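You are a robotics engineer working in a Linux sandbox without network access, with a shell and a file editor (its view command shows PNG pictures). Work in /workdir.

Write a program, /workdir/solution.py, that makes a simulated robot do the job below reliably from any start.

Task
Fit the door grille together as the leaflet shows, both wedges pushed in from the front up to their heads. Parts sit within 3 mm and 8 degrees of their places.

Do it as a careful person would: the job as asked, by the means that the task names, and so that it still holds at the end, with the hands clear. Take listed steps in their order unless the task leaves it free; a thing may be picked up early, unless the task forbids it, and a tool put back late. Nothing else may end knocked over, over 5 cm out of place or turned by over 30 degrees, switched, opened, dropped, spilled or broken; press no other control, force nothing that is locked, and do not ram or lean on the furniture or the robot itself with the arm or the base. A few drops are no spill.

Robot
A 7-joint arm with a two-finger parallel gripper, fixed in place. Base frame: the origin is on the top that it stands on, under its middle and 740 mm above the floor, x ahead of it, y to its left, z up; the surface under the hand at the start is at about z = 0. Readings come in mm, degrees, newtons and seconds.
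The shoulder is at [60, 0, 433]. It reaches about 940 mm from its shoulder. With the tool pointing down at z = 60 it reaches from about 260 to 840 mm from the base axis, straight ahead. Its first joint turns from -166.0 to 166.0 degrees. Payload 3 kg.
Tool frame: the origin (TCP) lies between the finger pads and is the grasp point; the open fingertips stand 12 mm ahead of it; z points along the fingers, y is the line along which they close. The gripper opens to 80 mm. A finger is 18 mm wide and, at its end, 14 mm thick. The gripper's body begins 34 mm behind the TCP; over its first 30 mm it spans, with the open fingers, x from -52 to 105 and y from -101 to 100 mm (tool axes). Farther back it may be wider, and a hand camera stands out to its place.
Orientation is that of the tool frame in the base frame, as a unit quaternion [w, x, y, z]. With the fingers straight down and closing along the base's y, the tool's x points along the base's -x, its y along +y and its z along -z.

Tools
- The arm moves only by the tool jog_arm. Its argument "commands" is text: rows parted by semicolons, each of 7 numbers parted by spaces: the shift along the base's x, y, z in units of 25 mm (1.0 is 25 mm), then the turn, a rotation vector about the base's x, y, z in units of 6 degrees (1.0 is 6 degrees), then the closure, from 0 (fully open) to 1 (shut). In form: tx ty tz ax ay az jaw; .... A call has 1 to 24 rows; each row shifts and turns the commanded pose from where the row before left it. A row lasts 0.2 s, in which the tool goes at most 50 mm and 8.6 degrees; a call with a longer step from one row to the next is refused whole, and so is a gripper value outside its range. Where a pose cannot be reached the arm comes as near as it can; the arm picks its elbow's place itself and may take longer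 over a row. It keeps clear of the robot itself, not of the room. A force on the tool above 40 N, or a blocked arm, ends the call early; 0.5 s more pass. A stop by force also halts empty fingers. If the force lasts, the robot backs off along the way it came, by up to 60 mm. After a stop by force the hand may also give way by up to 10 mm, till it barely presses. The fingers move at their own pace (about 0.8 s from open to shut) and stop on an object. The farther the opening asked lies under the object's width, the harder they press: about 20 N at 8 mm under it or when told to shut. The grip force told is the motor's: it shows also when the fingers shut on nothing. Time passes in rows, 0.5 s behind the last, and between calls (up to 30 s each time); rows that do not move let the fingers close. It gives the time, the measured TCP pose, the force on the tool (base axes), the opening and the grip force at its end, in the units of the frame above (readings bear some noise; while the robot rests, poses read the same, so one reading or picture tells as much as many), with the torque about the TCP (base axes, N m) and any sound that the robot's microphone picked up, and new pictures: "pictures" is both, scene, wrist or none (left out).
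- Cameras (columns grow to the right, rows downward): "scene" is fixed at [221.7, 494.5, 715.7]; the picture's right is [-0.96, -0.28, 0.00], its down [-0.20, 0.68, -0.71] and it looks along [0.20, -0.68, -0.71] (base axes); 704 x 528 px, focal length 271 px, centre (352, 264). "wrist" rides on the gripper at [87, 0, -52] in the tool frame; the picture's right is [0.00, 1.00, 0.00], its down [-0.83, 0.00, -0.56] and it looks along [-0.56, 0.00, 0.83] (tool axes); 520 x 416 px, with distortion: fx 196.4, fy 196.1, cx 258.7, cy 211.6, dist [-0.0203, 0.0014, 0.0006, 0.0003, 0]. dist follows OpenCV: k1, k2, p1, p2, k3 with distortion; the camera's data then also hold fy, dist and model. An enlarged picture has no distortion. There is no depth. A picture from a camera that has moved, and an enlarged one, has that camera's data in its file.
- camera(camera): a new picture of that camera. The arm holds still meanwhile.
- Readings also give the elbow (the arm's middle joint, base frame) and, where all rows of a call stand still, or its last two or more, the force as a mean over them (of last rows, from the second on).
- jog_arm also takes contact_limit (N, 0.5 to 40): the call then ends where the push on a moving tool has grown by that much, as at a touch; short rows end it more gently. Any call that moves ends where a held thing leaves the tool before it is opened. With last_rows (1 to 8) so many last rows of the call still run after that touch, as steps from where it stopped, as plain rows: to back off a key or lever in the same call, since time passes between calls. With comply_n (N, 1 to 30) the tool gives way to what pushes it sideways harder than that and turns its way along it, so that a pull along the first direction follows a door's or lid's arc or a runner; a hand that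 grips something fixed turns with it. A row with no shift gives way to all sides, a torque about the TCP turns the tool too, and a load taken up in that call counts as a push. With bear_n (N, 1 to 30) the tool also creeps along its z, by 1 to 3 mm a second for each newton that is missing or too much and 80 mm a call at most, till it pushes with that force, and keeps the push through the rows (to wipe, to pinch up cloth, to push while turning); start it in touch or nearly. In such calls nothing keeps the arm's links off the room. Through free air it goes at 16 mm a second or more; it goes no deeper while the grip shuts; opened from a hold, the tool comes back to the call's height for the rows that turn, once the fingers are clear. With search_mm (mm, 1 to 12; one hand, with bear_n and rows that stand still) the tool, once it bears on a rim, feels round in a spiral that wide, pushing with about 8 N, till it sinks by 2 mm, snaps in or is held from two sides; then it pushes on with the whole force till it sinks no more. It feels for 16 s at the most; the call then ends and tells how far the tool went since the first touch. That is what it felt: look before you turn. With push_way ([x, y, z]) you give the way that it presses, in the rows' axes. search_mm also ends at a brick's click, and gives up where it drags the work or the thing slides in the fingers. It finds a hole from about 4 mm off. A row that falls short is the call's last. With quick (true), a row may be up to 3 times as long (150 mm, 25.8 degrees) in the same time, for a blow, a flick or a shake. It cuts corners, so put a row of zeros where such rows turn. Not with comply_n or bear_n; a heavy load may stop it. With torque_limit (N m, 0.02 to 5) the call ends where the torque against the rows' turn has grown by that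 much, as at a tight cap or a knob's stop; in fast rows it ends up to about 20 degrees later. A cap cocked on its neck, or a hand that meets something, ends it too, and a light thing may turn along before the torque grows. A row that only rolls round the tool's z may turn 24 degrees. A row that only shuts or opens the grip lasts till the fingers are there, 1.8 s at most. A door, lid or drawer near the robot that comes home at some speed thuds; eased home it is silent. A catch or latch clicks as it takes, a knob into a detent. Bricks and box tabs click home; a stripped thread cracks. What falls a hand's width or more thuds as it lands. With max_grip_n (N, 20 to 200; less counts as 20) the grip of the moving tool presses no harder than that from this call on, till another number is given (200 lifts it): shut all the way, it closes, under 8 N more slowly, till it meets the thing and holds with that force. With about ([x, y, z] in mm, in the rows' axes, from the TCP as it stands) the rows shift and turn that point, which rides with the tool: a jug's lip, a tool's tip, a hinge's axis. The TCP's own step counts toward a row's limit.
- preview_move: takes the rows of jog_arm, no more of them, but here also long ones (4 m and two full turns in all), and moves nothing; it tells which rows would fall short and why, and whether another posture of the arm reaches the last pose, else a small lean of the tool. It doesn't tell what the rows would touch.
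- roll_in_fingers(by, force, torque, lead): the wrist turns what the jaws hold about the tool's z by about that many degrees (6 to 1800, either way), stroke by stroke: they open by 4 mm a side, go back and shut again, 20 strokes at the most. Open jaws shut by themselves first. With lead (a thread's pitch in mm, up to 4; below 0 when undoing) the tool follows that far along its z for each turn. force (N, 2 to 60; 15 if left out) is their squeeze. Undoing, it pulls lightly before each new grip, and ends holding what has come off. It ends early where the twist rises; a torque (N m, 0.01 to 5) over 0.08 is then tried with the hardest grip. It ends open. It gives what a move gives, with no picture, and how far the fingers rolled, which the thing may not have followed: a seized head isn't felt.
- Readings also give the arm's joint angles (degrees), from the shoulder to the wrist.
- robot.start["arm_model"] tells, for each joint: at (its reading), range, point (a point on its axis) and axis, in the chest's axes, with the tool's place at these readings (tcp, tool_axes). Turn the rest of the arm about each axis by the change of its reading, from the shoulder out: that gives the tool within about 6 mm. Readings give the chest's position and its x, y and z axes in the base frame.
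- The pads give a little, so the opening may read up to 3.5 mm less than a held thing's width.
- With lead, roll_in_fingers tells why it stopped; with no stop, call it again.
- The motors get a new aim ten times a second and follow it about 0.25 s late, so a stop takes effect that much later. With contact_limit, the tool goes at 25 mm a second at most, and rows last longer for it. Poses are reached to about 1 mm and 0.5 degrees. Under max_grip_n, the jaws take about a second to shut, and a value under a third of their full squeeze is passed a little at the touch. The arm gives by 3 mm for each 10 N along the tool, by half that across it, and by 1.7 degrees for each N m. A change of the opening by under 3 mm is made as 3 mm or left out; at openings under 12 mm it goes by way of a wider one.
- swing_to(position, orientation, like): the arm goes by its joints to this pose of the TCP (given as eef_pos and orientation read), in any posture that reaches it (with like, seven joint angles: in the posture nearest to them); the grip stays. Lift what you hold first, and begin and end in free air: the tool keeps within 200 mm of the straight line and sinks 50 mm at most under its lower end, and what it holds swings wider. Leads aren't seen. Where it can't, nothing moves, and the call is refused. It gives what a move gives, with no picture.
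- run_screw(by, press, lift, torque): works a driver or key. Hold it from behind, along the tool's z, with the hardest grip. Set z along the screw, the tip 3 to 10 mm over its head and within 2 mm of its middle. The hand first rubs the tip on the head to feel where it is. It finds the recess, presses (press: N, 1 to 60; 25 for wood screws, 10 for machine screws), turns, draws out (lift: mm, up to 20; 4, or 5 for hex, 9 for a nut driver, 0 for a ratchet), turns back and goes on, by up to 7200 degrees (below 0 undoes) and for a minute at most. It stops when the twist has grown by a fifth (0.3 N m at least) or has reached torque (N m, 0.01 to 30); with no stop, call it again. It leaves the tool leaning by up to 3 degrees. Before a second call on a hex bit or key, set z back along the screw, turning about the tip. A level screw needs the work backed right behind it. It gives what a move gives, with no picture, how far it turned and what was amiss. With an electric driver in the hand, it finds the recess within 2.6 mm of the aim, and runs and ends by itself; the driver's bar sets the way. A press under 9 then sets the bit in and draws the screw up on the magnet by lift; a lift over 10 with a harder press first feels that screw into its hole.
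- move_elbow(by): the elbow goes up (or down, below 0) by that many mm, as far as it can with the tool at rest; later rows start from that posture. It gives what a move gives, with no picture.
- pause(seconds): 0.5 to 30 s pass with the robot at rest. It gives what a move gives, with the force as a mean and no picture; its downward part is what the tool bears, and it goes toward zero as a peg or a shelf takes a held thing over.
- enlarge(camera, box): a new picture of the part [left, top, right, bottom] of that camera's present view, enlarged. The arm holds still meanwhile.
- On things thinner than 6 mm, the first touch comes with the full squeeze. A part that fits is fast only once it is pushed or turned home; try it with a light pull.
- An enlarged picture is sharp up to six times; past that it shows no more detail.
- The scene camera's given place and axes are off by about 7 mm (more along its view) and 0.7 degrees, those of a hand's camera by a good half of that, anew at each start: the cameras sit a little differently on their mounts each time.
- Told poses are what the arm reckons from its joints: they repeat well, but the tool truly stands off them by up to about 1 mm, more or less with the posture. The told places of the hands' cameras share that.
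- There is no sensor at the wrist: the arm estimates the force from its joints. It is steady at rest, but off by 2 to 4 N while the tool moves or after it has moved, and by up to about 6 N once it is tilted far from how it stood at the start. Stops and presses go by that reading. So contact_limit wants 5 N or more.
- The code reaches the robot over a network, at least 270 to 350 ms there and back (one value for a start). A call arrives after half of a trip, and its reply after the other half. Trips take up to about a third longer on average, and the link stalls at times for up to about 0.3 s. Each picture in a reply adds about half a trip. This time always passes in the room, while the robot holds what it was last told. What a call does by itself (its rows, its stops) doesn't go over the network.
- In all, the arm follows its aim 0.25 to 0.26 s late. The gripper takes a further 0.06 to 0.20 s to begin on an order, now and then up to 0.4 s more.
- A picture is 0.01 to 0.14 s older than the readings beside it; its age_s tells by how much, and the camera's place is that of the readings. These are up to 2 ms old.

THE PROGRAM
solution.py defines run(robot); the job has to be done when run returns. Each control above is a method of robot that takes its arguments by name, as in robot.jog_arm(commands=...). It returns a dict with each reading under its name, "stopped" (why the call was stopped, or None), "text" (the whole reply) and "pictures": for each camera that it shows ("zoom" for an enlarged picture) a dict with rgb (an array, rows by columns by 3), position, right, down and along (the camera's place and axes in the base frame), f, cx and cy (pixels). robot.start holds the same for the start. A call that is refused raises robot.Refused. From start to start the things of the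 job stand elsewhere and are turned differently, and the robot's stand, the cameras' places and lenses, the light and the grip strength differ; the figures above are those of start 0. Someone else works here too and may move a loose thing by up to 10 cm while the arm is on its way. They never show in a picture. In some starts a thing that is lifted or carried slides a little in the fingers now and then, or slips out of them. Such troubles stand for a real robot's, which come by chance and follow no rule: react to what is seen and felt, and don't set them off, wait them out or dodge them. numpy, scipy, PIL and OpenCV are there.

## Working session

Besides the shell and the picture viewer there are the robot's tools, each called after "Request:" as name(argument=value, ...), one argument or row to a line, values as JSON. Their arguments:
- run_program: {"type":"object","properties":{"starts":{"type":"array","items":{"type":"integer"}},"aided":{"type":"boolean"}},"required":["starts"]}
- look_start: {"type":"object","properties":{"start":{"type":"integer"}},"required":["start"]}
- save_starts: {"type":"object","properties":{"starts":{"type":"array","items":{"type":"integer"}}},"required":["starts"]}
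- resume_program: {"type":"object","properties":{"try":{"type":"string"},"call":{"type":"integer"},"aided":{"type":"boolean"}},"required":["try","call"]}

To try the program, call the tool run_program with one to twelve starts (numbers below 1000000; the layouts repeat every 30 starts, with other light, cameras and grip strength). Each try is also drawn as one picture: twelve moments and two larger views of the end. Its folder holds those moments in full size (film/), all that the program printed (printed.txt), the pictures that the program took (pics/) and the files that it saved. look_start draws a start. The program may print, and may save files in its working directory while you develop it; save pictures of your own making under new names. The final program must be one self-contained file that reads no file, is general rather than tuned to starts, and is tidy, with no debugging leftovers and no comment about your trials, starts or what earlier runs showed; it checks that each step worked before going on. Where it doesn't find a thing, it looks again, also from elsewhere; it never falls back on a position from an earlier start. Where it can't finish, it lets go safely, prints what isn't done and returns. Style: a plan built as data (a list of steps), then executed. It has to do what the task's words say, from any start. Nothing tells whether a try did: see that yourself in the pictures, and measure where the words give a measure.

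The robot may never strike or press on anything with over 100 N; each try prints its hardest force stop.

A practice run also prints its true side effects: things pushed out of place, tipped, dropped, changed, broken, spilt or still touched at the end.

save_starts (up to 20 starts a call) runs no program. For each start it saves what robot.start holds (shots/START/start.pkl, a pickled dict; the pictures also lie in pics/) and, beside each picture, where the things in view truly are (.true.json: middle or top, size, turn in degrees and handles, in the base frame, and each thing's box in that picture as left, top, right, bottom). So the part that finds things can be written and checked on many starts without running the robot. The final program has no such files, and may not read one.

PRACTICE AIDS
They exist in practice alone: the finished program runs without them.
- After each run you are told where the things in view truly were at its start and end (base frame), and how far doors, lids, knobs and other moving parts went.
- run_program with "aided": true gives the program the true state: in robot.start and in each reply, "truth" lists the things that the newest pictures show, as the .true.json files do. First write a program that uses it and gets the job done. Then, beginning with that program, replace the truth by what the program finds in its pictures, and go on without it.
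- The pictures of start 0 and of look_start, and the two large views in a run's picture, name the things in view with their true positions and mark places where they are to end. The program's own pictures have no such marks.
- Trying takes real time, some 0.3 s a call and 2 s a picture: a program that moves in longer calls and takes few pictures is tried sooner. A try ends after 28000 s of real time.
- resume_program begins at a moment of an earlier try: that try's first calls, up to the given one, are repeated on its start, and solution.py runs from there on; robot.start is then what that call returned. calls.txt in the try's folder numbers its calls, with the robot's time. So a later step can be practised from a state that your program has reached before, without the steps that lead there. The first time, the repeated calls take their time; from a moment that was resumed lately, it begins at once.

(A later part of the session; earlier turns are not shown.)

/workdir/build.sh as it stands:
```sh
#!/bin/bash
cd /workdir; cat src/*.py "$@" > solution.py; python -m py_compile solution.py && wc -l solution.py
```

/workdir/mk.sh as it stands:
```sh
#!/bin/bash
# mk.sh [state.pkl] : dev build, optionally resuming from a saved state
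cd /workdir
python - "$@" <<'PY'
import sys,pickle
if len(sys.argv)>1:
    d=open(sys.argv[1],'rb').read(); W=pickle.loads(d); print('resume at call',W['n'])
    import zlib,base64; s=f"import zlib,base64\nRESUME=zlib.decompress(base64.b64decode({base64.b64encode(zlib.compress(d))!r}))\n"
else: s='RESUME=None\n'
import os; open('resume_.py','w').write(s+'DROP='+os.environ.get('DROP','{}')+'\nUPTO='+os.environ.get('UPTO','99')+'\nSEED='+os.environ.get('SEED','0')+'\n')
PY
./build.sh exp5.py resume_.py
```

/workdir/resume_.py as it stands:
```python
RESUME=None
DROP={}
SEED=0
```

```bash
cd /workdir && cat src/i_choose.py src/e_arm.py
```

```text
# ---------------------------------------------------------------------------
# Choosing a part, a grip and a place to set something down
# ---------------------------------------------------------------------------

STROKES = np.array([15, 30, 50, 75, 100, 125, 150, 180, 220])   # lengths by which a part may be dragged


@dataclass(eq=False)
class Move:
    """A part, the grip to take it with, and the pose to bring it to. If that isn't its seat, laid is how it will lie.

    With a grip of no width, the part is not lifted but dragged along under the shut finger tips."""
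    cost: float
    part: Thing
    grip: Grip
    goal: np.ndarray = None
    laid: Thing = None


def cheapest(moves):
    return min(filter(None, moves), key=lambda move: move.cost, default=None)


def half_in(part, seat):
    """Whether a loose part is on its way into a seat."""
    return np.linalg.norm(part.middle - apply(seat, part.shape.middle)) < 30


def nearest_rest(part):
    """The way to rest on the table that is most like a part's pose, and the place that leads to that pose."""
    kind = KINDS[part.name]
    rest = max(filter(None, (kind.laid, *kind.fallen)), key=lambda rest: rest.pose[2, :3] @ part.pose[2, :3])
    return rest, part.pose @ inv(rest.pose)


def touches(part):
    """Ways to put the shut finger tips on top of a part, at its middle or towards an end."""
    level = shift(*part.middle) @ turn(Z, yaw_of(nearest_rest(part)[1]))
    points = apply(inv(level) @ part.pose, part.shape.skin[:, 0])
    end = points[:, 0].max() - 7
    for along in (0, *both_ways(end / 2, end)) if KINDS[part.name].long else (0,):
        top = points[np.linalg.norm(points[:, :2] - (along, 0), axis=1) < 11, 2].max(initial=0)
        for yaw, tilt in product(ROUND, (0, *both_ways(12, 22, 35, 45, 52))):
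            tool = level @ shift(along, 0, top) @ turn(Z, yaw) @ turn(Y, tilt) @ DOWN @ shift(9 * np.sign(tilt), 0, -12)
            yield Grip(inv(part.pose) @ tool, inv(part.pose) @ tool, 0, 2 + abs(tilt) / 20, 0)


def odd_grips(part):
    """Makeshift grips that close level across a part however it lies, to carry it as it is."""
    rest, off = nearest_rest(part)
    landing = rest.tipped(twist(turn(Z, -yaw_of(off)) @ off)[3:], 1)
    points = apply(part.pose, np.r_[part.shape.skin[:, 0], part.shape.corners])
    length = np.ptp(points[:, :2], axis=0).max()
    yaws = (0, 180) if KINDS[part.name].long else ROUND
    for yaw, tilt, along, up in product(yaws, (0, -22, 22, 36, 48), (0, *both_ways(length / 5)), (0, 3, 7)):
        tool = shift(*part.middle + up * Z) @ turn(Z, yaw_of(off) + yaw) @ shift(along) @ turn(Y, tilt) @ DOWN
        x, y, z = apply(shift(z=3.5) @ inv(tool), points).T
        passed, padded = (np.abs(x) < 11) & (z < 15), (np.abs(x) < 8) & (z > -6) & (z < 10)
        if padded.sum() < 10 or np.ptp(y[passed]) > 60 or z.min() < -30:
            continue
        width, ends = np.ptp(y[padded]), np.array([y[padded].min(), y[padded].max()])
        touches = [np.c_[x, z][padded & (np.abs(y - end) < 0.7)].mean(0) for end in ends]
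        askew, beyond = np.linalg.norm(touches[0] - touches[1]) / width, 2 * np.abs(y[passed] - ends.mean()).max() - width
        if askew < 0.5 and beyond < 12:
            pose = inv(part.pose) @ tool @ shift(0, ends.mean(), -3.5)
            yield Grip(pose, pose, width, 5 + 10 * askew + beyond / 2 + up / 3 + abs(tilt) / 20 + abs(along) / 15, 10,
                       beyond, landing)


class Chooser:
    """Rates ways of taking and leaving a part among some things. Barred tool poses are left out."""

    def __init__(self, bench, things, part, grips, barred):
        self.arm, self.things = bench.arm, [thing for thing in things if thing is not part]
        self.room = bench.room(self.things)
        self.part, self.kind, self.barred, self.known = part, KINDS[part.name], barred, {}
        self.grips = sorted(grips, key=lambda grip: grip.cost)

    def toll(self, way, opening, watched):
        """The toll on a way of the hand. It grips at the second pose and looks from the third at a pose watched."""
        key = (np.round(way, 2) + 0.0).tobytes(), opening
            barred = any((apart(way[1], other) < (8, 12)).all() for other in self.barred)
            self.known[key] = math.inf if barred else self.room.toll(way, opening)
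            if self.known[key] < math.inf:
                self.arm.lens.told = way[2] @ self.arm.camera
                skin = self.kind.shape.skin[::1 + len(self.kind.shape.skin) // 60, 0]
                self.known[key] += 8 * self.arm.lens.hidden(apply(watched, skin), self.things).mean()

    def at_rest(self, pose, grip, leaving=False):
        """The toll on taking the part from a pose on the bench, or on leaving it there."""
        tool, opening = (pose @ grip.settled, grip.parting) if leaving else (pose @ grip.pose, grip.opening)
        if tool[2, 2] > 0.3:
            return math.inf
        return self.toll([shift(z=self.kind.rise) @ tool, tool, self.kind.backed(tool)], opening, pose)

    def at_seat(self, seat, grip):
        poses = [seat @ shift(*offset) for offset in (Z * self.kind.drop, *self.kind.entries[::-1])]
        way = [pose @ grip.pose for pose in poses]
        return self.toll([self.kind.backed(way[0]), *way], grip.opening, poses[1])

    def takes(self, pose):
        """The moves that take the part up from a pose, plain grips first."""
        return (Move(cost, self.part, grip) for grip in self.grips
                if (cost := grip.cost + self.at_rest(pose, grip)) < math.inf)

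    def can_take(self):
        return any(self.takes(self.part.pose))

    def to_seat(self, pose, seat):
        """The best move from a pose to a seat; None if there is none."""
        best = Move(math.inf, self.part, None)
        goals = sorted((apart(pose, seat @ turn(Z, yaw))[1] / 120, yaw) for yaw in self.kind.turns)
        for grip in self.grips:
            if grip.cost < best.cost and not grip.landing:
                taken = grip.cost + self.at_rest(pose, grip)
                for cost, yaw in goals:
                    goal = seat @ turn(Z, yaw)
                    if taken + cost < best.cost and (total := taken + cost + self.at_seat(goal, grip)) < best.cost:
                        best = Move(total, self.part, grip, goal)
        return best if best.grip else None

    def to_spot(self, spots, onward):
        """A good move to a spot. For a rest, spots lists (cost, place); onward tells what it costs to go on from there."""
        takes = [take for take in self.takes(self.part.pose) if take.grip.landing or self.kind.laid]
        moves = []
        for take in sorted(takes, key=lambda take: take.cost)[:3]:
            rest = take.grip.landing or self.kind.laid
            options = (replace(take, cost=take.cost + cost + toll + onward(place @ rest.pose),
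                               goal=place @ rest.release, laid=rest.thing(self.kind.name, place))
                       for cost, place in spots(rest)
                       if (toll := self.at_rest(place @ rest.release, take.grip, True)) < math.inf)
            moves += islice((move for move in options if move.cost < math.inf), 8)
        return cheapest(moves)

    def to_slide(self, slides, onward):
        """A good way to drag the part by one of some slides, each a cost, a shift and how the part will lie then.

        The finger tips have to lead, for a part would swing round in front of them."""
        pose, takes = self.part.pose, sorted(self.takes(self.part.pose), key=lambda take: take.cost)

        def pulls(cost, way, laid):
            for take in takes:
                tool = pose @ take.grip.pose
                lead = (apply(tool, 12 * Z) - self.part.middle) * (1, 1, 0)
                if np.linalg.norm(lead - max(lead @ unit(way), 0) * unit(way)) < 10 + 0.2 * np.linalg.norm(lead):
                    sunk = shift(z=min(laid.middle[2] - self.part.middle[2], 0)) @ tool
                    toll = self.toll([shift(*way) @ sunk, shift(*0.3 * way) @ sunk, tool], 0, pose)
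                    if toll < math.inf:
                        yield Move(cost + take.cost / 2 + toll, self.part, take.grip, shift(*way) @ pose, laid)

        moves = filter(None, (cheapest(islice(pulls(*slide), 4)) for slide in slides))
        return cheapest(replace(move, cost=move.cost + onward(move.laid)) for move in islice(moves, 8))


class Planner:
    """Finds the next move for the first of the steps still to do, with odd grips if need be."""

    def __init__(self, bench, steps, barred, odd):
        self.bench, self.steps, self.barred, self.odd = bench, steps, barred, odd

    def chooser(self, part, things, as_it_lies=True):
        grips = [*KINDS[part.name].grips, *(odd_grips(part) if self.odd and as_it_lies else ())]
        return Chooser(self.bench, things, part, grips, self.barred)

    def last_step(self, part):
        return [step for step in self.steps if step.kind.name == part.name][-1]

    def foresee(self, step):
        """The things that stay where they are, as they will stand when it is a step's turn."""
        things = self.bench.without(*self.bench.loose)
        for earlier in self.steps[:self.steps.index(step)]:
            things.append(Thing(earlier.kind.name, earlier.kind.shape, earlier.seat_among(things)))
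        return things

    def aside(self, part):
        """A move that sets a part down where it can be taken when its turn comes; None if there is none."""
        step = self.last_step(part)
        things = self.foresee(step)
        later, seat = self.chooser(part, [*things, *self.bench.loose], False), step.seat_among(things)

        def onward(pose):
            if move := later.to_seat(pose, seat):
                return move.cost
            turning_over = cheapest(take for take in later.takes(pose) if pose[2, 2] < 0.9 and step.kind.laid)
            return 30 + turning_over.cost if turning_over else math.inf

        return self.chooser(part, self.bench.things).to_spot(cache(lambda rest: self.bench.spots(part, rest)), onward)

    def drag(self, part):
        """A move that drags a part to where it can be taken, or at least away from tall things; None if none does."""
        bench, (rest, off), others = self.bench, nearest_rest(part), self.bench.without(part)
        cloud, yaw, slides = bench.room(others).cloud, yaw_of(off), []
        tall = cKDTree(cloud[cloud[:, 2] > 45, :2])
        for bearing in (yaw, yaw + 180, *yaw_of(bench.base) + np.arange(0, 360, 30)):
            way = apply(turn(Z, bearing), X)
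            for length in STROKES[STROKES <= bench.free_run(part, way, STROKES[-1])]:
                laid = rest.thing(part.name, shift(*(part.middle + length * way)[:2]) @ turn(Z, yaw))
                cramped = (120 - tall.query(laid.cloud[::5, :2])[0]).clip(0).mean()
                if bench.on_table(laid.middle + 50 * way):
                    slides.append((cramped / 2 + length / 50 + awkwardness(laid.middle), length * way, laid))
        slides.sort(key=lambda slide: slide[0])

        def onward(laid):
            chooser = self.chooser(laid, others)
            return next((take.cost for take in chooser.takes(laid.pose)), 30)

        return Chooser(bench, others, part, touches(part), self.barred).to_slide(slides, onward)

    def make_room(self, part):
        """A move that sets aside a neighbour which keeps the hand off a part; None if there is none."""
        if self.chooser(part, self.bench.things).can_take():
            return None
        near = [other for other in self.bench.loose if other is not part and KINDS[other.name].laid
                and np.linalg.norm(other.cloud - part.middle, axis=1).min() < 160]
        near.sort(key=lambda other: np.linalg.norm(other.middle - part.middle))
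        for group in (*([other] for other in near), near):
            if self.chooser(part, self.bench.without(*group)).can_take():
                if move := next(filter(None, map(self.aside, group)), None):
                    return move
        return None

    def next_move(self):
        """A move that makes way, or else one to the step's seat; None if there is neither."""
        step, things = self.steps[0], self.bench.things
        for part in self.bench.loose:
            later = self.last_step(part)
            if later.kind is not step.kind and not self.chooser(part, self.foresee(later)).can_take():
                if move := self.aside(part) or self.make_room(part):
                    return move
        seat = step.seat_among(things)
        parts = [part for part in self.bench.loose if part.name == step.kind.name]
        parts = [part for part in parts if half_in(part, seat)] or parts
        return (cheapest(self.chooser(part, things, False).to_seat(part.pose, seat) for part in parts)
                or cheapest(map(self.aside, parts)) or cheapest(map(self.make_room, parts))
                or cheapest(self.drag(part) for part in parts if self.odd and not half_in(part, seat)))


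# ---------------------------------------------------------------------------
# Moving the arm and taking pictures
# ---------------------------------------------------------------------------

EMPTY = 2.0                                 # an opening under which the fingers hold nothing


class Setback(Exception):
    """A move or a check went wrong; the step has to be looked at anew."""


class Slip(Setback):
    def __init__(self):
        super().__init__("it has left the fingers")


class Blocked(Setback):
    def __init__(self):
        super().__init__("the arm was stopped on its way")


class Arm:
    """The robot's calls in terms of poses. aim is the commanded pose, pose the measured one."""

    def __init__(self, robot):
        self.robot, self.chain = robot, Chain(robot.start)
        self.mount = Mount((4, 4, 4, 0.5, 0.5, 0.5))
        self.opening = 80.0
        self.note(robot.start)
        self.aim = self.pose
        self.lens = View(robot.start["pictures"]["wrist"], self.mount)
        self.camera_readings = [twist(inv(self.pose) @ self.lens.told)]

    @property
    def camera(self):
        """The wrist camera's told place in the tool frame."""
        return untwist(np.median(self.camera_readings, 0))

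    @property
    def span(self):
        """How far the fingers stand apart."""
        return max(self.opening, self.width)

    @property
    def lag(self):
        """Where the aim lies as seen from the measured pose; it stays about the same while the arm goes on."""
        return inv(self.pose) @ self.aim

    def note(self, reply):
        """Takes over a reply's readings; tells whether the call ran to its end."""
        self.pose = shift(*reply["eef_pos"])
        self.pose[:3, :3] = Rotation.from_quat(np.roll(reply["orientation"], -1)).as_matrix()
        self.joints, self.width = np.array(reply["joint angles"], float), reply["grip_width"]
        self.force = np.array(reply["ft_force"], float)
        if reply["stopped"]:
            self.aim = self.pose
            if "left the tool" in reply["stopped"]:
                raise Slip()
        return not reply["stopped"]

    def rows(self, steps):
        return ";".join(" ".join(f"{v:.5f}" for v in (*step[:3] / 25, *step[3:] / 6, 1 - self.opening / 80))
                        for step in steps)

    def jog(self, steps, **options):
        return all(self.note(self.robot.jog_arm(commands=self.rows(steps[i:i + 24]), pictures="none", **options))
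                   for i in range(0, len(steps), 24))

    def line(self, *goals, pace=25.0, **options):
        """Goes straight from pose to pose, pace mm a row; tells whether it got there unhindered."""
        steps = []
        for goal in goals:
            count = max(1, math.ceil((apart(self.aim, goal) / (pace, 5)).max()))
            steps += [way_between(self.aim, goal) / count] * count
            self.aim = goal
        return self.jog(steps, **options)

    def wipe(self, way, force):
        """Goes a level way while bearing down with a force."""
        self.line(shift(*way) @ self.aim, pace=max(4, np.linalg.norm(way) / 23), bear_n=force, push_way=[0, 0, -1],
                  contact_limit=2 * force)
        self.aim = self.pose

    def reaches(self, *goals):
        """Whether the robot itself expects to get through these poses."""
        steps = [way_between(a, b) for a, b in pairwise([self.aim, *goals])]
        return "fall short" not in self.robot.preview_move(commands=self.rows(steps))["text"]

    def swing(self, last):
        """Goes by the joints to a posture, or along the same way by short straight lines."""
        goal = self.chain.forward(last)[0]
        quaternion = np.roll(Rotation.from_matrix(goal[:3, :3]).as_quat(), 1)
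        try:
            reply = self.robot.swing_to(position=goal[:3, 3].tolist(), orientation=quaternion.tolist(),
                                        like=last.tolist())
        except self.robot.Refused:
            postures = np.linspace(self.joints, last, 2 + int(np.abs(last - self.joints).max() / 10))
            return self.line(*(self.chain.forward(joints)[0] for joints in postures[1:]))
        self.aim = goal
        return self.note(reply)

    def jaws(self, opening):
        if opening != self.opening:
            self.opening = float(opening)
            self.jog([np.zeros(6)])

    def wait(self):
        self.note(self.robot.pause(seconds=1.5))

    def view(self, points=None):
        """A picture from the wrist, enlarged to the part that shows these points if that gains anything."""
        box = None
        if points is not None:
            self.lens.told = self.pose @ self.camera
            box = self.lens.box_around(points)
        reply = self.robot.camera(camera="wrist") if box is None else self.robot.enlarge(camera="wrist", box=box)
        view = View(reply["pictures"]["wrist" if box is None else "zoom"], self.mount)
        self.camera_readings.append(twist(inv(self.pose) @ view.told))
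        self.pose = view.told @ inv(self.camera)
        view.hand = [Thing("hand", hand_shape(self.width), self.pose)]
        return view

    def pad_views(self):
        """Pictures of the open finger tips, with the camera placed in the tool frame."""
        views = [self.view(apply(self.pose, piece.corners * (2, 1, 2))) for piece in PADS.pieces]
        for view in views:
            view.told, view.hand = self.camera, []
        return views

    def facing(self, point, distance, yaw, tilt):
        """The tool pose from which the wrist camera looks at a point."""
        pose = turn(Z, yaw) @ turn(Y, tilt) @ DOWN
        return shift(*(point - apply(pose @ self.camera, Z * distance))) @ pose
```

```bash
cd /workdir && cat src/g_kinds.py src/b_shapes.py
```

```text
# ---------------------------------------------------------------------------
# The kinds of parts, how to hold them, and the plan
# ---------------------------------------------------------------------------

@dataclass(eq=False)
class Grip:
    """The tool's pose in a part's frame, before and after the closing fingers have turned the part their way.

    A grip with a landing of its own is a makeshift: it serves only to set the part down elsewhere."""
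    pose: np.ndarray
    settled: np.ndarray
    width: float
    cost: float
    spare: float = 14.0         # room between the open fingers and the part, both sides together
    gape: float = 0.0           # more of it, to come over a part that lies askew
    landing: Rest = None

    @property
    def parting(self):
        return self.width + self.spare

    @property
    def opening(self):
        return self.parting + self.gape


def grips(pad, yaws, tilts, width, cost=0.0, axes=np.eye(4), skew=np.eye(4), backs=(0,), **how):
    """Grips with the pads' middle at a point or some way back from it.

    In the axes given they close level at these yaws, tilted about the closing line."""
    ways = [(axes @ turn(Z, yaw) @ turn(Y, tilt) @ DOWN @ shift(z=-3.5 - back), cost + abs(tilt) / 20 + back / 3)
            for yaw, tilt, back in product(yaws, tilts, backs)]
    return [Grip(shift(*pad) @ skew @ way, shift(*pad) @ way, width, total, **how) for way, total in ways]


@dataclass(eq=False)
class Kind:
    """rests: the usual ways to be found; fallen: the ways to lie after a fall."""
    name: str
    shape: Shape
    rests: list
    fallen: list = ()
    grips: list = ()
    turns: tuple = (0,)         # turns about its own z that suit its seat
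    entries: tuple = ()         # shifts off its seat at which it is checked on its way in
    push: float = 10.0          # newtons to press it home with
    rise: float = 8.0           # how far it has to be lifted to come clear of what it rests on
    approach: float = 55.0      # how far the hand comes and goes along its fingers
    drop: float = 0.0           # how far it slides down to its seat by itself
    shoulders: float = 0.0      # how far over its seat it has to pass the shoulders of the posts
    laid: Rest = None           # how it is set down on the table
    leaning: list = ()          # ways for a long part to lie with one end on something
    lookalikes: list = ()       # poses, in its own frame, in which it looks much the same

    @property
    def long(self):
        return bool(self.leaning)

    def backed(self, tool):
        return tool @ shift(z=-self.approach)


ROUND = range(0, 360, 15)


def picket_kind(name, shape, turns, lying):
    holds = (grips((0, 0, 156.5), ROUND, [0, *both_ways(10, 20, 30)], 10, spare=16)
             + grips((0, 0, 114), ROUND, both_ways(45, 60, 75, 90), 10, 2, backs=(3, 5.5, 8)))
    return Kind(name, shape, [Rest(shape, 0, height=8, lean=0.6)], [Rest(shape, 360, turn(Y, lying), lean=0.6)], holds,
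                turns, [Z * 105, Z * 28], rise=38,
                leaning=[Rest(shape, 360, turn(Y, lying + a), lean=3) for a in both_ways(7, 16)])


def gape(length, width, degrees):
    """How much wider a rectangle gets when it is turned from lying along the pads."""
    return length * abs(math.sin(math.radians(degrees))) + width * (math.cos(math.radians(degrees)) - 1)


def rail_kind(name, shape, width, hover, **how):
    """A rail that leans turns on edge in the fingers; it is then stood on the table and pushed over."""
    flat = Rest(shape, 180)
    holds = (grips((0, 0, 7.5), (0, 180), [0], width, spare=12) + grips((0, 0, 9.8), (0, 180), [0], width, 1, spare=12)
             + grips((0, 0, 13), (0, 180), both_ways(10), width, 2, spare=12))
    for side in (1, -1):
        landing = flat.tipped(X, -89 * side)
        for skew, x, (y, spare) in product(range(0, 79, 6), (0, 45, -45), ((0, 12), (2.5, 9), (-2.5, 9))):
            holds += grips((x, 0, RAIL / 2), (0, 180), [0], RAIL, 3 + abs(x) / 15 + abs(y), turn(X, 90 * side),
                           turn(X, -skew * side) @ shift(z=y), (1,), spare=spare, gape=gape(width, RAIL, skew),
                           landing=landing)
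    rests = [Rest(shape, 180, height=12), Rest(shape, 360, turn(X, 40), lean=5)]
    return Kind(name, shape, rests, [flat, Rest(shape, 180, turn(X, 90))], holds, (0, 180),
                [Z * (hover + 16), Z * hover], rise=15, laid=flat,
                leaning=[Rest(shape, 360, turn(Y, a), lean=3) for a in (4, 10)], **how)


def wedge_kind():
    upright, holds = Rest(WEDGE, 360), []
    for yaw, cost in ((90, 2), (270, 0)):
        holds += (grips((0, -17.5, 10.5), [yaw], [0], 12, cost)
                  + grips((0, -19.5, 14), [yaw], both_ways(15, 30, 45), 12, cost))
        for skew in range(-30, 31, 6):
            how = {"skew": turn(Z, skew), "landing": upright}
            holds += grips((0, -15, 14.5), [yaw], [0, *both_ways(30, 40, 45, 50)], 12, 2 + abs(skew) / 10,
                           spare=12, gape=gape(20, 12, skew), **how)
            for y in (8, 15):
                holds += grips((0, y, 13.6), [yaw], both_ways(36, 42, 48), 14, 6 + abs(skew) / 10, **how)
        for skew in range(-15, 16, 5):
            holds += grips((0, 0, 13.6), [yaw + 90], [0, *both_ways(30, 40, 48)], 50, 4 + abs(skew) / 4,
                           skew=turn(Z, skew), spare=12, landing=upright)
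    sides = {side: Rest(WEDGE, 360, turn(Y, -90 * side)) for side in (1, -1)}
    for side, yaw in product((1, -1), (0, 180)):
        camera_low = (side > 0) == (yaw == 0)
        holds += grips((7.2 * side, 0, 4.5), [yaw], [66 if camera_low else -40], 50, 3, spare=10,
                       landing=upright.tipped(Y, -14 * side, 8))
    holds += grips((0, -15, 7.5), (90, 270), [180], 12, 3, spare=12, landing=sides[1].tipped(Y, -89))
    holds += grips((0, -13.5, 8), (0, 180), [0], 12, 3, turn(X, 90) @ turn(Y, 180) @ turn(Z, 90), spare=12,
                   landing=sides[1].tipped(X, 89))
    fallen = [*sides.values(), Rest(WEDGE, 360, turn(Y, 180)), Rest(WEDGE, 360, turn(X, 90))]
    return Kind("brass wedge", WEDGE, [upright], fallen, holds, (0,),
                [np.array([0, -42, 22]), np.array([0, -36, 1.5])], push=14, approach=30, laid=upright)


def ring_kind():
    """A ring that lies flat is taken by its wall, with one finger inside. One that stands on its rim is laid flat."""
    rolls = [shift(z=25.8) @ turn(Y, roll) @ shift(z=-25.8) for roll in both_ways(*np.arange(26.5, 180, 26.5))]
    holds = (grips((0, 0, 43.5), (0, 180), [0, *both_ways(6)], 8.2, spare=16)
             + grips((0, 0, 46), (0, 180), both_ways(11, 16), 8.2, 1, spare=16))
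    for side, bearing in product((1, -1), (0, *both_ways(15, 30))):
        wall = shift(z=25.8) @ turn(Y, bearing) @ shift(0, -5.6 * side, 14.9) @ turn(X, 90 * side)
        holds += grips(np.zeros(3), (0, 180), [0], 7.5, 3 + abs(bearing) / 15, wall, spare=8)
    for roll in rolls[2:]:
        holds += grips(apply(roll, (0, 0, 44)), (0, 180), [0, *both_ways(15)], 8.2, 3, turn(twist(roll)[3:]), spare=16,
                       landing=Rest(RING, 360, turn(X, 90) @ inv(roll)).tipped(X, -89))
    fallen = [Rest(RING, 360, turn(X, 90), lean=0.6), Rest(RING, 360, turn(Y, 53), lean=2)]
    return Kind("copper ring", RING, [Rest(RING, 180, height=7, lean=0.6)], fallen, holds, (0, 180), [Z * 84, Z * 13],
                rise=24, lookalikes=rolls)


def finial_kind(name, shape, lying):
    upright = Rest(shape, 0)
    holds = (grips((0, 0, 10.5), ROUND, [0], 19) + grips((0, 0, 13.8), ROUND, both_ways(12, 22, 32, 45), 19)
             + grips((0, 0, 11), ROUND, both_ways(45, 60, 75, 90), 19, 1, backs=(1, 3.5, 6))
             + grips((0, 0, 34), ROUND, [0, *both_ways(*range(14, 68, 7))], 21.6, 4, landing=upright))
    return Kind(name, shape, [upright], [Rest(shape, 360, turn(Y, lying), lean=0.6)], holds, ROUND, [Z * 40, Z * 21],
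                laid=upright)


TWISTED_PICKET = picket_kind("twisted picket", TWISTED, (0, 90, 180, 270), 90)
BEADED_PICKET = picket_kind("beaded picket", BEADED, ROUND, 93.6)
SLOTTED_RAIL = rail_kind("slotted rail", SLOTTED, 24, POST_TOP - LEDGE + 5, drop=35, shoulders=SHOULDER - LEDGE)
CAP_RAIL = rail_kind("cap rail", CAP, 28, POST_TOP - SHOULDER + 5)
BALL_FINIAL = finial_kind("ball finial", BALL, 87.6)
BUD_FINIAL = finial_kind("bud finial", BUD, 90)
COPPER_RING = ring_kind()
BRASS_WEDGE = wedge_kind()
KINDS = {kind.name: kind for kind in (TWISTED_PICKET, BEADED_PICKET, SLOTTED_RAIL, CAP_RAIL, COPPER_RING, BRASS_WEDGE,
                                      BALL_FINIAL, BUD_FINIAL)}

GRILLE_FRAME = Kind("frame", FRAME, [Rest(FRAME, 180)])
LEAFLET_STAND = Kind("leaflet", LEAFLET, [Rest(LEAFLET, 360)])
HOLDERS = [Kind("picket rack", RACK, [Rest(RACK, 180)]), Kind("ring tray", TRAY, [Rest(TRAY, 180)]),
           Kind("rail rest", REST, [Rest(REST, 180)])]


@dataclass(eq=False)
class Step:
    """One part goes to a seat, given in the frame of the thing that takes it.

    review lists the kinds of parts to look over once more afterwards."""
    what: str
    kind: Kind
    onto: Kind
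    seat: tuple
    review: tuple = ()

    def seat_among(self, things):
        return next(thing for thing in things if thing.name == self.onto.name).pose @ shift(*self.seat)


TOP = SHOULDER + RAIL
PLAN = [
    Step("left twisted picket", TWISTED_PICKET, GRILLE_FRAME, (-PITCH, 0, BAR - 22)),
    Step("right twisted picket", TWISTED_PICKET, GRILLE_FRAME, (PITCH, 0, BAR - 22)),
    Step("beaded picket", BEADED_PICKET, GRILLE_FRAME, (0, 0, BAR - 22)),
    Step("slotted rail", SLOTTED_RAIL, GRILLE_FRAME, (0, 0, LEDGE)),
    Step("first ring", COPPER_RING, SLOTTED_RAIL, (-1.5 * PITCH, 0, 1)),
    Step("second ring", COPPER_RING, SLOTTED_RAIL, (-0.5 * PITCH, 0, 1)),
    Step("third ring", COPPER_RING, SLOTTED_RAIL, (0.5 * PITCH, 0, 1)),
    Step("fourth ring", COPPER_RING, SLOTTED_RAIL, (1.5 * PITCH, 0, 1), review=(SLOTTED_RAIL, COPPER_RING)),
    Step("cap rail", CAP_RAIL, GRILLE_FRAME, (0, 0, SHOULDER)),
    Step("left wedge", BRASS_WEDGE, GRILLE_FRAME, (-POST, 1.35, TOP)),
    Step("right wedge", BRASS_WEDGE, GRILLE_FRAME, (POST, 1.35, TOP)),
    Step("left ball finial", BALL_FINIAL, GRILLE_FRAME, (-PITCH, 0, TOP)),
    Step("right ball finial", BALL_FINIAL, GRILLE_FRAME, (PITCH, 0, TOP)),
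    Step("bud finial", BUD_FINIAL, GRILLE_FRAME, (0, 0, TOP), review=(CAP_RAIL, BRASS_WEDGE, BALL_FINIAL, BUD_FINIAL)),
]


# ---------------------------------------------------------------------------
# The kit. Each shape stands on its origin; the grille's front is the frame's -y
# ---------------------------------------------------------------------------

TABLE, WOOD, DARK, GREY, COPPER, BRASS, PAPER = range(7)
POST, PITCH = 102, 50                       # from the grille's middle to a post, and from picket to picket
BAR, LEDGE, SHOULDER, POST_TOP = 34, 113.4, 161.2, 194    # heights on the frame
RAIL = 8                                    # thickness of a rail


def frame_shape():
    shape = Shape().box(305.6, 70, -0.8, 9.6, WOOD).box(235.7, 27.9, 9.6, BAR, DARK)
    for side in (-1, 1):
        x = side * POST
        shape.box(11.9, 23.8, 9.6, 25.8, COPPER, x=side * 123.9)
        shape.loft([rect(sx, sy, z, x) for sx, sy, z in (
            (17.1, 17.1, BAR), (17.1, 17.1, LEDGE), (13.5, 13.5, LEDGE), (13.5, 13.5, SHOULDER),
            (13.6, 7.9, SHOULDER), (13.6, 7.9, 187), (5, 3, POST_TOP))], DARK)
        for face in (-1, 1):
            slot = [(x + dx, face * 3.95, z) for dx, z in ((-3, 168.1), (3, 168.1), (3, 181.2), (-3, 181.2))]
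            shape.outline(slot, face * Y)
    for k in (-1, 0, 1):
        shape.outline(circle(10.5, BAR, k * PITCH), Z)
    return shape


def rail_shape(width, post_hole, slots, paint):
    shape = Shape().box(236, width, 0, RAIL, paint)
    for z, normal in ((0, -Z), (RAIL, Z)):
        for k in (-1, 1):
            shape.outline(rect(15.5, post_hole, z, k * POST), normal)
        for k in (-1, 0, 1):
            shape.outline(circle(11.5, z, k * PITCH), normal)
        for k in slots:
            shape.outline(rect(11, 7, z, k * PITCH), normal)
    return shape


def picket_shape(paint):
    peg = [(8, 0), (10, 1.5), (10, 22)]
    return Shape().turned(peg, paint).turned([(10, 101.6), (10, 166), (2.6, 174)], paint)


def ring_shape():
    upright = shift(z=25.8) @ turn(X, 90)
    shape = Shape().turned([(35.3, -4.1), (37.3, -3.1), (37.3, 3.1), (35.3, 4.1)], COPPER, at=upright)
    hollow = np.linalg.norm(shape.skin[:, 0, ::2] - (0, 25.8), axis=1) < 15
    shape.skin, shape.paint = shape.skin[~hollow], shape.paint[~hollow]
    for face in (-1, 1):
        shape.outline(circle(28.6, face * 4.1), face * Z, upright)
    return shape.box(18, 9.5, 7, 10, COPPER).loft([rect(8, 4, 0), rect(10, 6, 1.5), rect(10, 6, 7)], COPPER)


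def wedge_shape():
    tongue = [rect(width, top - bottom, y, 0, -(top + bottom) / 2)
              for width, bottom, top, y in ((4.9, 0, 11.8, -5.3), (4.9, 0, 8, 20), (2, 1, 6, 25))]
    return Shape().box(12, 19.7, 0, 19, BRASS, y=-15.15).loft(tongue, BRASS, at=turn(X, -90))


def ball_shape():
    ball = [(21.6 * math.cos(a), 31.5 + 10.8 * math.sin(a)) for a in np.radians([*range(-60, 90, 15), 87])]
    return Shape().turned([(19, 0), (19, 18), (14.5, 18), *ball], BRASS)


def pads_shape():
    """The edges of the open finger tips that show best from the wrist, in the tool frame."""
    shape = Shape()
    for side in (-1, 1):
        shape.box(10, 6, -3, 7, DARK, y=side * 45, edged=False)
        for edge in (((8.75, 43, 9.67), (8.75, 51, 9.67)), ((8.75, 49.43, 8), (8.75, 49.43, -4)),
                     ((-8.75, 42, -5.5), (-8.75, 47, -5.5))):
            shape.outline(np.multiply(edge, (1, side, 1)), X)
    return shape


FRAME = frame_shape()
PADS = pads_shape()
RACK = Shape().box(149.5, 36, 0, 30, WOOD).box(190, 22, 0, 3, DARK)
TRAY = Shape().box(120, 90, 0, 14, WOOD).box(160, 22, 0, 3, DARK)
REST = Shape().box(158, 15.5, 0, 6, WOOD).box(12, 105, 0, 12, WOOD, x=-85).box(12, 105, 0, 12, WOOD, x=85)
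LEAFLET = Shape().loft([rect(420, 3, 0, y=-95), rect(420, 3, 265, y=53.5)], PAPER)
TWISTED = (picket_shape(DARK).box(11.9, 11.9, 22, 28, DARK).box(11.9, 11.9, 94, 101.6, DARK)
           .turned([(14, 28), (14, 94)], DARK, edged=False))
BEADED = picket_shape(GREY).turned([(15.9, 22), (15.9, 25.5), (11.9, 31), (11.9, 52.5), (20.9, 58.4), (20.9, 63.6),
                                    (11.9, 70.8), (11.9, 93.3), (15.9, 97.6), (15.9, 101.6)], GREY)
SLOTTED = rail_shape(24, 15.5, (-1.5, -0.5, 0.5, 1.5), GREY)
CAP = rail_shape(28, 9.3, (), DARK)
RING = ring_shape()
WEDGE = wedge_shape()
BALL = ball_shape()
BUD = Shape().turned([(19, 0), (19, 18), (15.3, 18), (10.5, 23.6), (15.7, 25.7), (19, 27), (17.8, 33), (10.2, 40.8),
                      (4, 44)], GREY)
STAND = (Shape().box(347, 347, 72, 100, DARK, x=-21.5, y=38.5).turned([(230, 0), (230, 72)], DARK)
         .turned([(190, 100), (190, 150), (130, 240), (130, 500)], PAPER, at=shift(45)))
BODY = Shape().turned([(190, 150), (190, 620)], PAPER, at=shift(45))     # the robot keeps its swings well off itself
```

```bash
cd /workdir && export OMP_NUM_THREADS=1 OPENBLAS_NUM_THREADS=1 && DROP="{'all':0.35}" SEED=1 ./mk.sh
```

```text
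2383 solution.py
```

Request:
run_program(
  starts=[13,14,15,17,18,19],
  aided=true,
)

```text
start 13: the program ran to its end; ended at 1347 s after 345 calls; force stops 0; side effects: none; picture: runs/033_start13/film.png
truly, at the start (base frame, mm): twisted picket middle [815.0, 10.0, 95.0], turned 180.0 degrees; ball finial middle [260.0, -120.0, 21.0], turned -140.0 degrees; beaded picket middle [705.0, 10.0, 95.0], turned -180.0 degrees; bud finial middle [295.0, 240.0, 22.0], turned -165.0 degrees; twisted picket middle [760.0, 10.0, 95.0], turned 180.0 degrees; ball finial middle [270.0, 2.0, 21.0], turned 145.0 degrees; copper ring middle [790.0, 170.0, 29.0], turned 180.0 degrees; copper ring middle [790.0, 110.0, 29.0], turned 180.0 degrees; copper ring middle [710.0, 170.0, 29.0], turned 180.0 degrees; copper ring middle [710.0, 110.0, 29.0], turned 180.0 degrees; slotted rail middle [497.0, 139.0, 16.0], turned -167.0 degrees; cap rail middle [470.0, 207.0, 16.0], turned 180.0 degrees; brass wedge middle [294.0, 152.0, 10.0], turned 167.0 degrees; brass wedge middle [203.0, 234.0, 10.0], turned -175.0 degrees
truly, at the end (base frame, mm): twisted picket middle [831.0, -34.0, 7.0], turned -88.0 degrees; ball finial middle [260.0, -120.0, 21.0], turned -140.0 degrees; beaded picket middle [705.0, 10.0, 95.0], turned -180.0 degrees; bud finial middle [295.0, 240.0, 22.0], turned -165.0 degrees; twisted picket middle [520.0, 45.0, 99.0], turned -180.0 degrees; ball finial middle [270.0, 2.0, 21.0], turned 145.0 degrees; copper ring middle [790.0, 170.0, 29.0], turned 180.0 degrees; copper ring middle [790.0, 110.0, 29.0], turned 180.0 degrees; copper ring middle [710.0, 170.0, 29.0], turned 180.0 degrees; copper ring middle [710.0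, 110.0, 29.0], turned 180.0 degrees; slotted rail middle [532.0, 266.0, 4.0], turned 0.0 degrees; cap rail middle [470.0, 207.0, 16.0], turned 180.0 degrees; brass wedge middle [294.0, 152.0, 10.0], turned 167.0 degrees; brass wedge middle [203.0, 234.0, 10.0], turned -175.0 degrees; leaflet middle [538.0, -160.0, 133.0], turned 172.0 degrees; chain middle [945.0, -240.0, 25.0], turned -171.0 degrees
9 setbacks 1 fitted; t 1346.4 cpu 854 MB 286

start 14: the program ran to its end; ended at 1405 s after 259 calls; force stops 0; side effects: none; picture: runs/033_start14/film.png
truly, at the start (base frame, mm): twisted picket middle [640.0, 513.0, 95.0], turned -135.0 degrees; ball finial middle [372.0, 219.0, 21.0], turned -3.0 degrees; beaded picket middle [562.0, 435.0, 95.0], turned -135.0 degrees; bud finial middle [334.0, 135.0, 22.0], turned -62.0 degrees; twisted picket middle [601.0, 474.0, 95.0], turned -135.0 degrees; ball finial middle [210.0, 102.0, 21.0], turned 85.0 degrees; copper ring middle [509.0, 608.0, 29.0], turned -135.0 degrees; copper ring middle [552.0, 566.0, 29.0], turned -135.0 degrees; copper ring middle [453.0, 551.0, 29.0], turned -135.0 degrees; copper ring middle [495.0, 509.0, 29.0], turned -135.0 degrees; slotted rail middle [294.0, 341.0, 16.0], turned -131.0 degrees; cap rail middle [257.0, 408.0, 16.0], turned -135.0 degrees; brass wedge middle [119.0, 278.0, 10.0], turned -171.0 degrees; brass wedge middle [167.0, 146.0, 10.0], turned -98.0 degrees
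truly, at the end (base frame, mm): twisted picket middle [406.0, 329.0, 99.0], turned -134.0 degrees; ball finial middle [372.0, 219.0, 21.0], turned -3.0 degrees; beaded picket middle [551.0, 428.0, 117.0], turned -135.0 degrees; bud finial middle [334.0, 135.0, 22.0], turned -62.0 degrees; twisted picket middle [336.0, 258.0, 99.0], turned -135.0 degrees; ball finial middle [210.0, 102.0, 21.0], turned 85.0 degrees; copper ring middle [509.0, 608.0, 29.0], turned -135.0 degrees; copper ring middle [552.0, 566.0, 29.0], turned -135.0 degrees; copper ring middle [453.0, 551.0, 29.0], turned -135.0 degrees; copper ring middle [495.0, 509.0, 29.0], turned -135.0 degrees; slotted rail middle [229.0, 462.0, 4.0], turned -133.0 degrees; cap rail middle [257.0, 408.0, 16.0], turned -135.0 degrees; brass wedge middle [119.0, 278.0, 10.0], turned -171.0 degrees; brass wedge middle [167.0, 146.0, 10.0], turned -98.0 degrees; notebook middle [11.0, -470.0, 7.0], turned -135.0 degrees; dust mask middle [237.0, -244.0, 32.0], turned -144.0 degrees
7 setbacks 2 fitted; t 1282.2 cpu 4154 MB 429

start 15: the program ran to its end; ended at 937 s after 180 calls; force stops 0; side effects: none; picture: runs/033_start15/film.png
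truly, at the start (base frame, mm): twisted picket middle [815.0, 10.0, 95.0], turned 180.0 degrees; ball finial middle [232.0, -86.0, 21.0], turned -44.0 degrees; beaded picket middle [705.0, 10.0, 95.0], turned -180.0 degrees; bud finial middle [489.0, -74.0, 22.0], turned -44.0 degrees; twisted picket middle [760.0, 10.0, 95.0], turned 180.0 degrees; ball finial middle [379.0, -61.0, 21.0], turned -36.0 degrees; copper ring middle [790.0, 170.0, 29.0], turned 180.0 degrees; copper ring middle [790.0, 110.0, 29.0], turned 180.0 degrees; copper ring middle [710.0, 170.0, 29.0], turned 180.0 degrees; copper ring middle [710.0, 110.0, 29.0], turned 180.0 degrees; slotted rail middle [399.0, 126.0, 15.0], turned -176.0 degrees; cap rail middle [470.0, 207.0, 16.0], turned 180.0 degrees; brass wedge middle [237.0, 252.0, 10.0], turned 143.0 degrees; brass wedge middle [218.0, 159.0, 10.0], turned 162.0 degrees
truly, at the end (base frame, mm): twisted picket middle [520.0, 45.0, 99.0], turned -170.0 degrees; ball finial middle [232.0, -86.0, 21.0], turned -44.0 degrees; beaded picket middle [705.0, 10.0, 95.0], turned -180.0 degrees; bud finial middle [489.0, -74.0, 22.0], turned -44.0 degrees; twisted picket middle [760.0, 10.0, 95.0], turned -177.0 degrees; ball finial middle [379.0, -61.0, 21.0], turned -36.0 degrees; copper ring middle [790.0, 170.0, 29.0], turned 180.0 degrees; copper ring middle [790.0, 110.0, 29.0], turned 180.0 degrees; copper ring middle [710.0, 170.0, 29.0], turned 180.0 degrees; copper ring middle [710.0, 110.0, 29.0], turned 180.0 degrees; slotted rail middle [409.0, 264.0, 4.0], turned 180.0 degrees; cap rail middle [470.0, 207.0, 16.0], turned 180.0 degrees; brass wedge middle [237.0, 252.0, 10.0], turned 143.0 degrees; brass wedge middle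 [218.0, 159.0, 10.0], turned 162.0 degrees
13 setbacks 1 fitted; t 542.5 cpu 714 MB 310

start 17: the program ran to its end; ended at 926 s after 461 calls; force stops 0; side effects: none; picture: runs/033_start17/film.png
truly, at the start (base frame, mm): twisted picket middle [442.0, -710.0, 95.0], turned 135.0 degrees; ball finial middle [99.0, -257.0, 21.0], turned -141.0 degrees; beaded picket middle [364.0, -633.0, 95.0], turned 135.0 degrees; bud finial middle [283.0, -196.0, 22.0], turned 75.0 degrees; twisted picket middle [403.0, -672.0, 95.0], turned 135.0 degrees; ball finial middle [106.0, -486.0, 21.0], turned -148.0 degrees; copper ring middle [538.0, -580.0, 29.0], turned 135.0 degrees; copper ring middle [495.0, -622.0, 29.0], turned 135.0 degrees; copper ring middle [481.0, -523.0, 29.0], turned 135.0 degrees; copper ring middle [439.0, -566.0, 29.0], turned 135.0 degrees; slotted rail middle [269.0, -361.0, 16.0], turned 130.0 degrees; cap rail middle [337.0, -327.0, 16.0], turned 135.0 degrees; brass wedge middle [61.0, -218.0, 10.0], turned 165.0 degrees; brass wedge middle [231.0, -190.0, 10.0], turned 132.0 degrees
truly, at the end (base frame, mm): twisted picket middle [188.0, -406.0, 99.0], turned 134.0 degrees; ball finial middle [259.0, -477.0, 190.0], turned -142.0 degrees; beaded picket middle [223.0, -442.0, 99.0], turned 142.0 degrees; bud finial middle [223.0, -442.0, 191.0], turned 71.0 degrees; twisted picket middle [259.0, -477.0, 99.0], turned 135.0 degrees; ball finial middle [188.0, -407.0, 190.0], turned -163.0 degrees; copper ring middle [170.0, -388.0, 137.0], turned 135.0 degrees; copper ring middle [241.0, -459.0, 137.0], turned 135.0 degrees; copper ring middle [277.0, -495.0, 137.0], turned 135.0 degrees; copper ring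 middle [206.0, -424.0, 137.0], turned 136.0 degrees; slotted rail middle [223.0, -442.0, 118.0], turned -45.0 degrees; cap rail middle [222.0, -442.0, 165.0], turned 135.0 degrees; brass wedge middle [295.0, -515.0, 179.0], turned 135.0 degrees; brass wedge middle [151.0, -371.0, 179.0], turned 135.0 degrees; leaflet middle [24.0, -621.0, 133.0], turned 142.0 degrees
4 setbacks 14 fitted; t 925.0 cpu 193 MB 316

start 18: the program ran to its end; ended at 2045 s after 839 calls; force stops 0; side effects: grille wedge was dropped, not set down; finial was dropped, not set down; picket was dropped, not set down; picture: runs/033_start18/film.png
truly, at the start (base frame, mm): twisted picket middle [442.0, -710.0, 95.0], turned 135.0 degrees; ball finial middle [119.0, -453.0, 21.0], turned -141.0 degrees; beaded picket middle [364.0, -633.0, 95.0], turned 135.0 degrees; bud finial middle [10.0, -301.0, 22.0], turned 110.0 degrees; twisted picket middle [403.0, -672.0, 95.0], turned 135.0 degrees; ball finial middle [113.0, -211.0, 21.0], turned -107.0 degrees; copper ring middle [538.0, -580.0, 29.0], turned 135.0 degrees; copper ring middle [495.0, -622.0, 29.0], turned 135.0 degrees; copper ring middle [481.0, -523.0, 29.0], turned 135.0 degrees; copper ring middle [439.0, -566.0, 29.0], turned 135.0 degrees; slotted rail middle [292.0, -372.0, 16.0], turned 135.0 degrees; cap rail middle [334.0, -332.0, 16.0], turned 133.0 degrees; brass wedge middle [242.0, -204.0, 10.0], turned 103.0 degrees; brass wedge middle [34.0, -158.0, 10.0], turned 104.0 degrees; leaflet middle [8.0, -592.0, 133.0], turned 149.0 degrees
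truly, at the end (base frame, mm): twisted picket middle [187.0, -406.0, 99.0], turned 132.0 degrees; ball finial middle [188.0, -407.0, 190.0], turned -111.0 degrees; beaded picket middle [223.0, -442.0, 99.0], turned 136.0 degrees; bud finial middle [223.0, -442.0, 191.0], turned 109.0 degrees; twisted picket middle [258.0, -477.0, 99.0], turned 135.0 degrees; ball finial middle [259.0, -478.0, 190.0], turned 180.0 degrees; copper ring middle [169.0, -389.0, 137.0], turned 136.0 degrees; copper ring middle [205.0, -424.0, 137.0], turned 135.0 degrees; copper ring middle [277.0, -495.0, 137.0], turned 136.0 degrees; copper ring middle [241.0, -460.0, 137.0], turned 135.0 degrees; slotted rail middle [223.0, -442.0, 118.0], turned 135.0 degrees; cap rail middle [223.0, -442.0, 165.0], turned 135.0 degrees; brass wedge middle [151.0, -371.0, 179.0], turned 135.0 degrees; brass wedge middle [294.0, -514.0, 179.0], turned 135.0 degrees; leaflet middle [8.0, -592.0, 133.0], turned 149.0 degrees
17 setbacks 14 fitted; t 2044.1 cpu 659 MB 437

start 19: the program ran to its end; ended at 1716 s after 777 calls; force stops 1, the hardest at 40 N; side effects: none; picture: runs/033_start19/film.png
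truly, at the start (base frame, mm): twisted picket middle [442.0, -710.0, 95.0], turned 135.0 degrees; ball finial middle [219.0, -568.0, 21.0], turned 33.0 degrees; beaded picket middle [364.0, -633.0, 95.0], turned 135.0 degrees; bud finial middle [185.0, -329.0, 22.0], turned -97.0 degrees; twisted picket middle [403.0, -672.0, 95.0], turned 135.0 degrees; ball finial middle [-45.0, -200.0, 21.0], turned 55.0 degrees; copper ring middle [538.0, -580.0, 29.0], turned 135.0 degrees; copper ring middle [495.0, -622.0, 29.0], turned 135.0 degrees; copper ring middle [481.0, -523.0, 29.0], turned 135.0 degrees; copper ring middle [439.0, -566.0, 29.0], turned 135.0 degrees; slotted rail middle [292.0, -372.0, 16.0], turned 135.0 degrees; cap rail middle [337.0, -327.0, 16.0], turned 135.0 degrees; brass wedge middle [219.0, -221.0, 10.0], turned 131.0 degrees; brass wedge middle [175.0, -80.0, 10.0], turned 112.0 degrees; leaflet middle [-32.0, -602.0, 133.0], turned 134.0 degrees
truly, at the end (base frame, mm): twisted picket middle [187.0, -407.0, 99.0], turned 136.0 degrees; ball finial middle [187.0, -407.0, 190.0], turned -11.0 degrees; beaded picket middle [223.0, -442.0, 99.0], turned 136.0 degrees; bud finial middle [222.0, -443.0, 191.0], turned 167.0 degrees; twisted picket middle [258.0, -477.0, 99.0], turned 137.0 degrees; ball finial middle [259.0, -477.0, 190.0], turned 56.0 degrees; copper ring middle [170.0, -390.0, 137.0], turned 135.0 degrees; copper ring middle [206.0, -425.0, 137.0], turned 135.0 degrees; copper ring middle [241.0, -460.0, 137.0], turned -45.0 degrees; copper ring middle [277.0, -495.0, 137.0], turned -45.0 degrees; slotted rail middle [223.0, -442.0, 118.0], turned -45.0 degrees; cap rail middle [223.0, -442.0, 165.0], turned 135.0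 degrees; brass wedge middle [295.0, -515.0, 179.0], turned 135.0 degrees; brass wedge middle [150.0, -370.0, 179.0], turned 135.0 degrees; leaflet middle [-32.0, -602.0, 133.0], turned 134.0 degrees
12 setbacks 14 fitted; t 1715.1 cpu 431 MB 309
```

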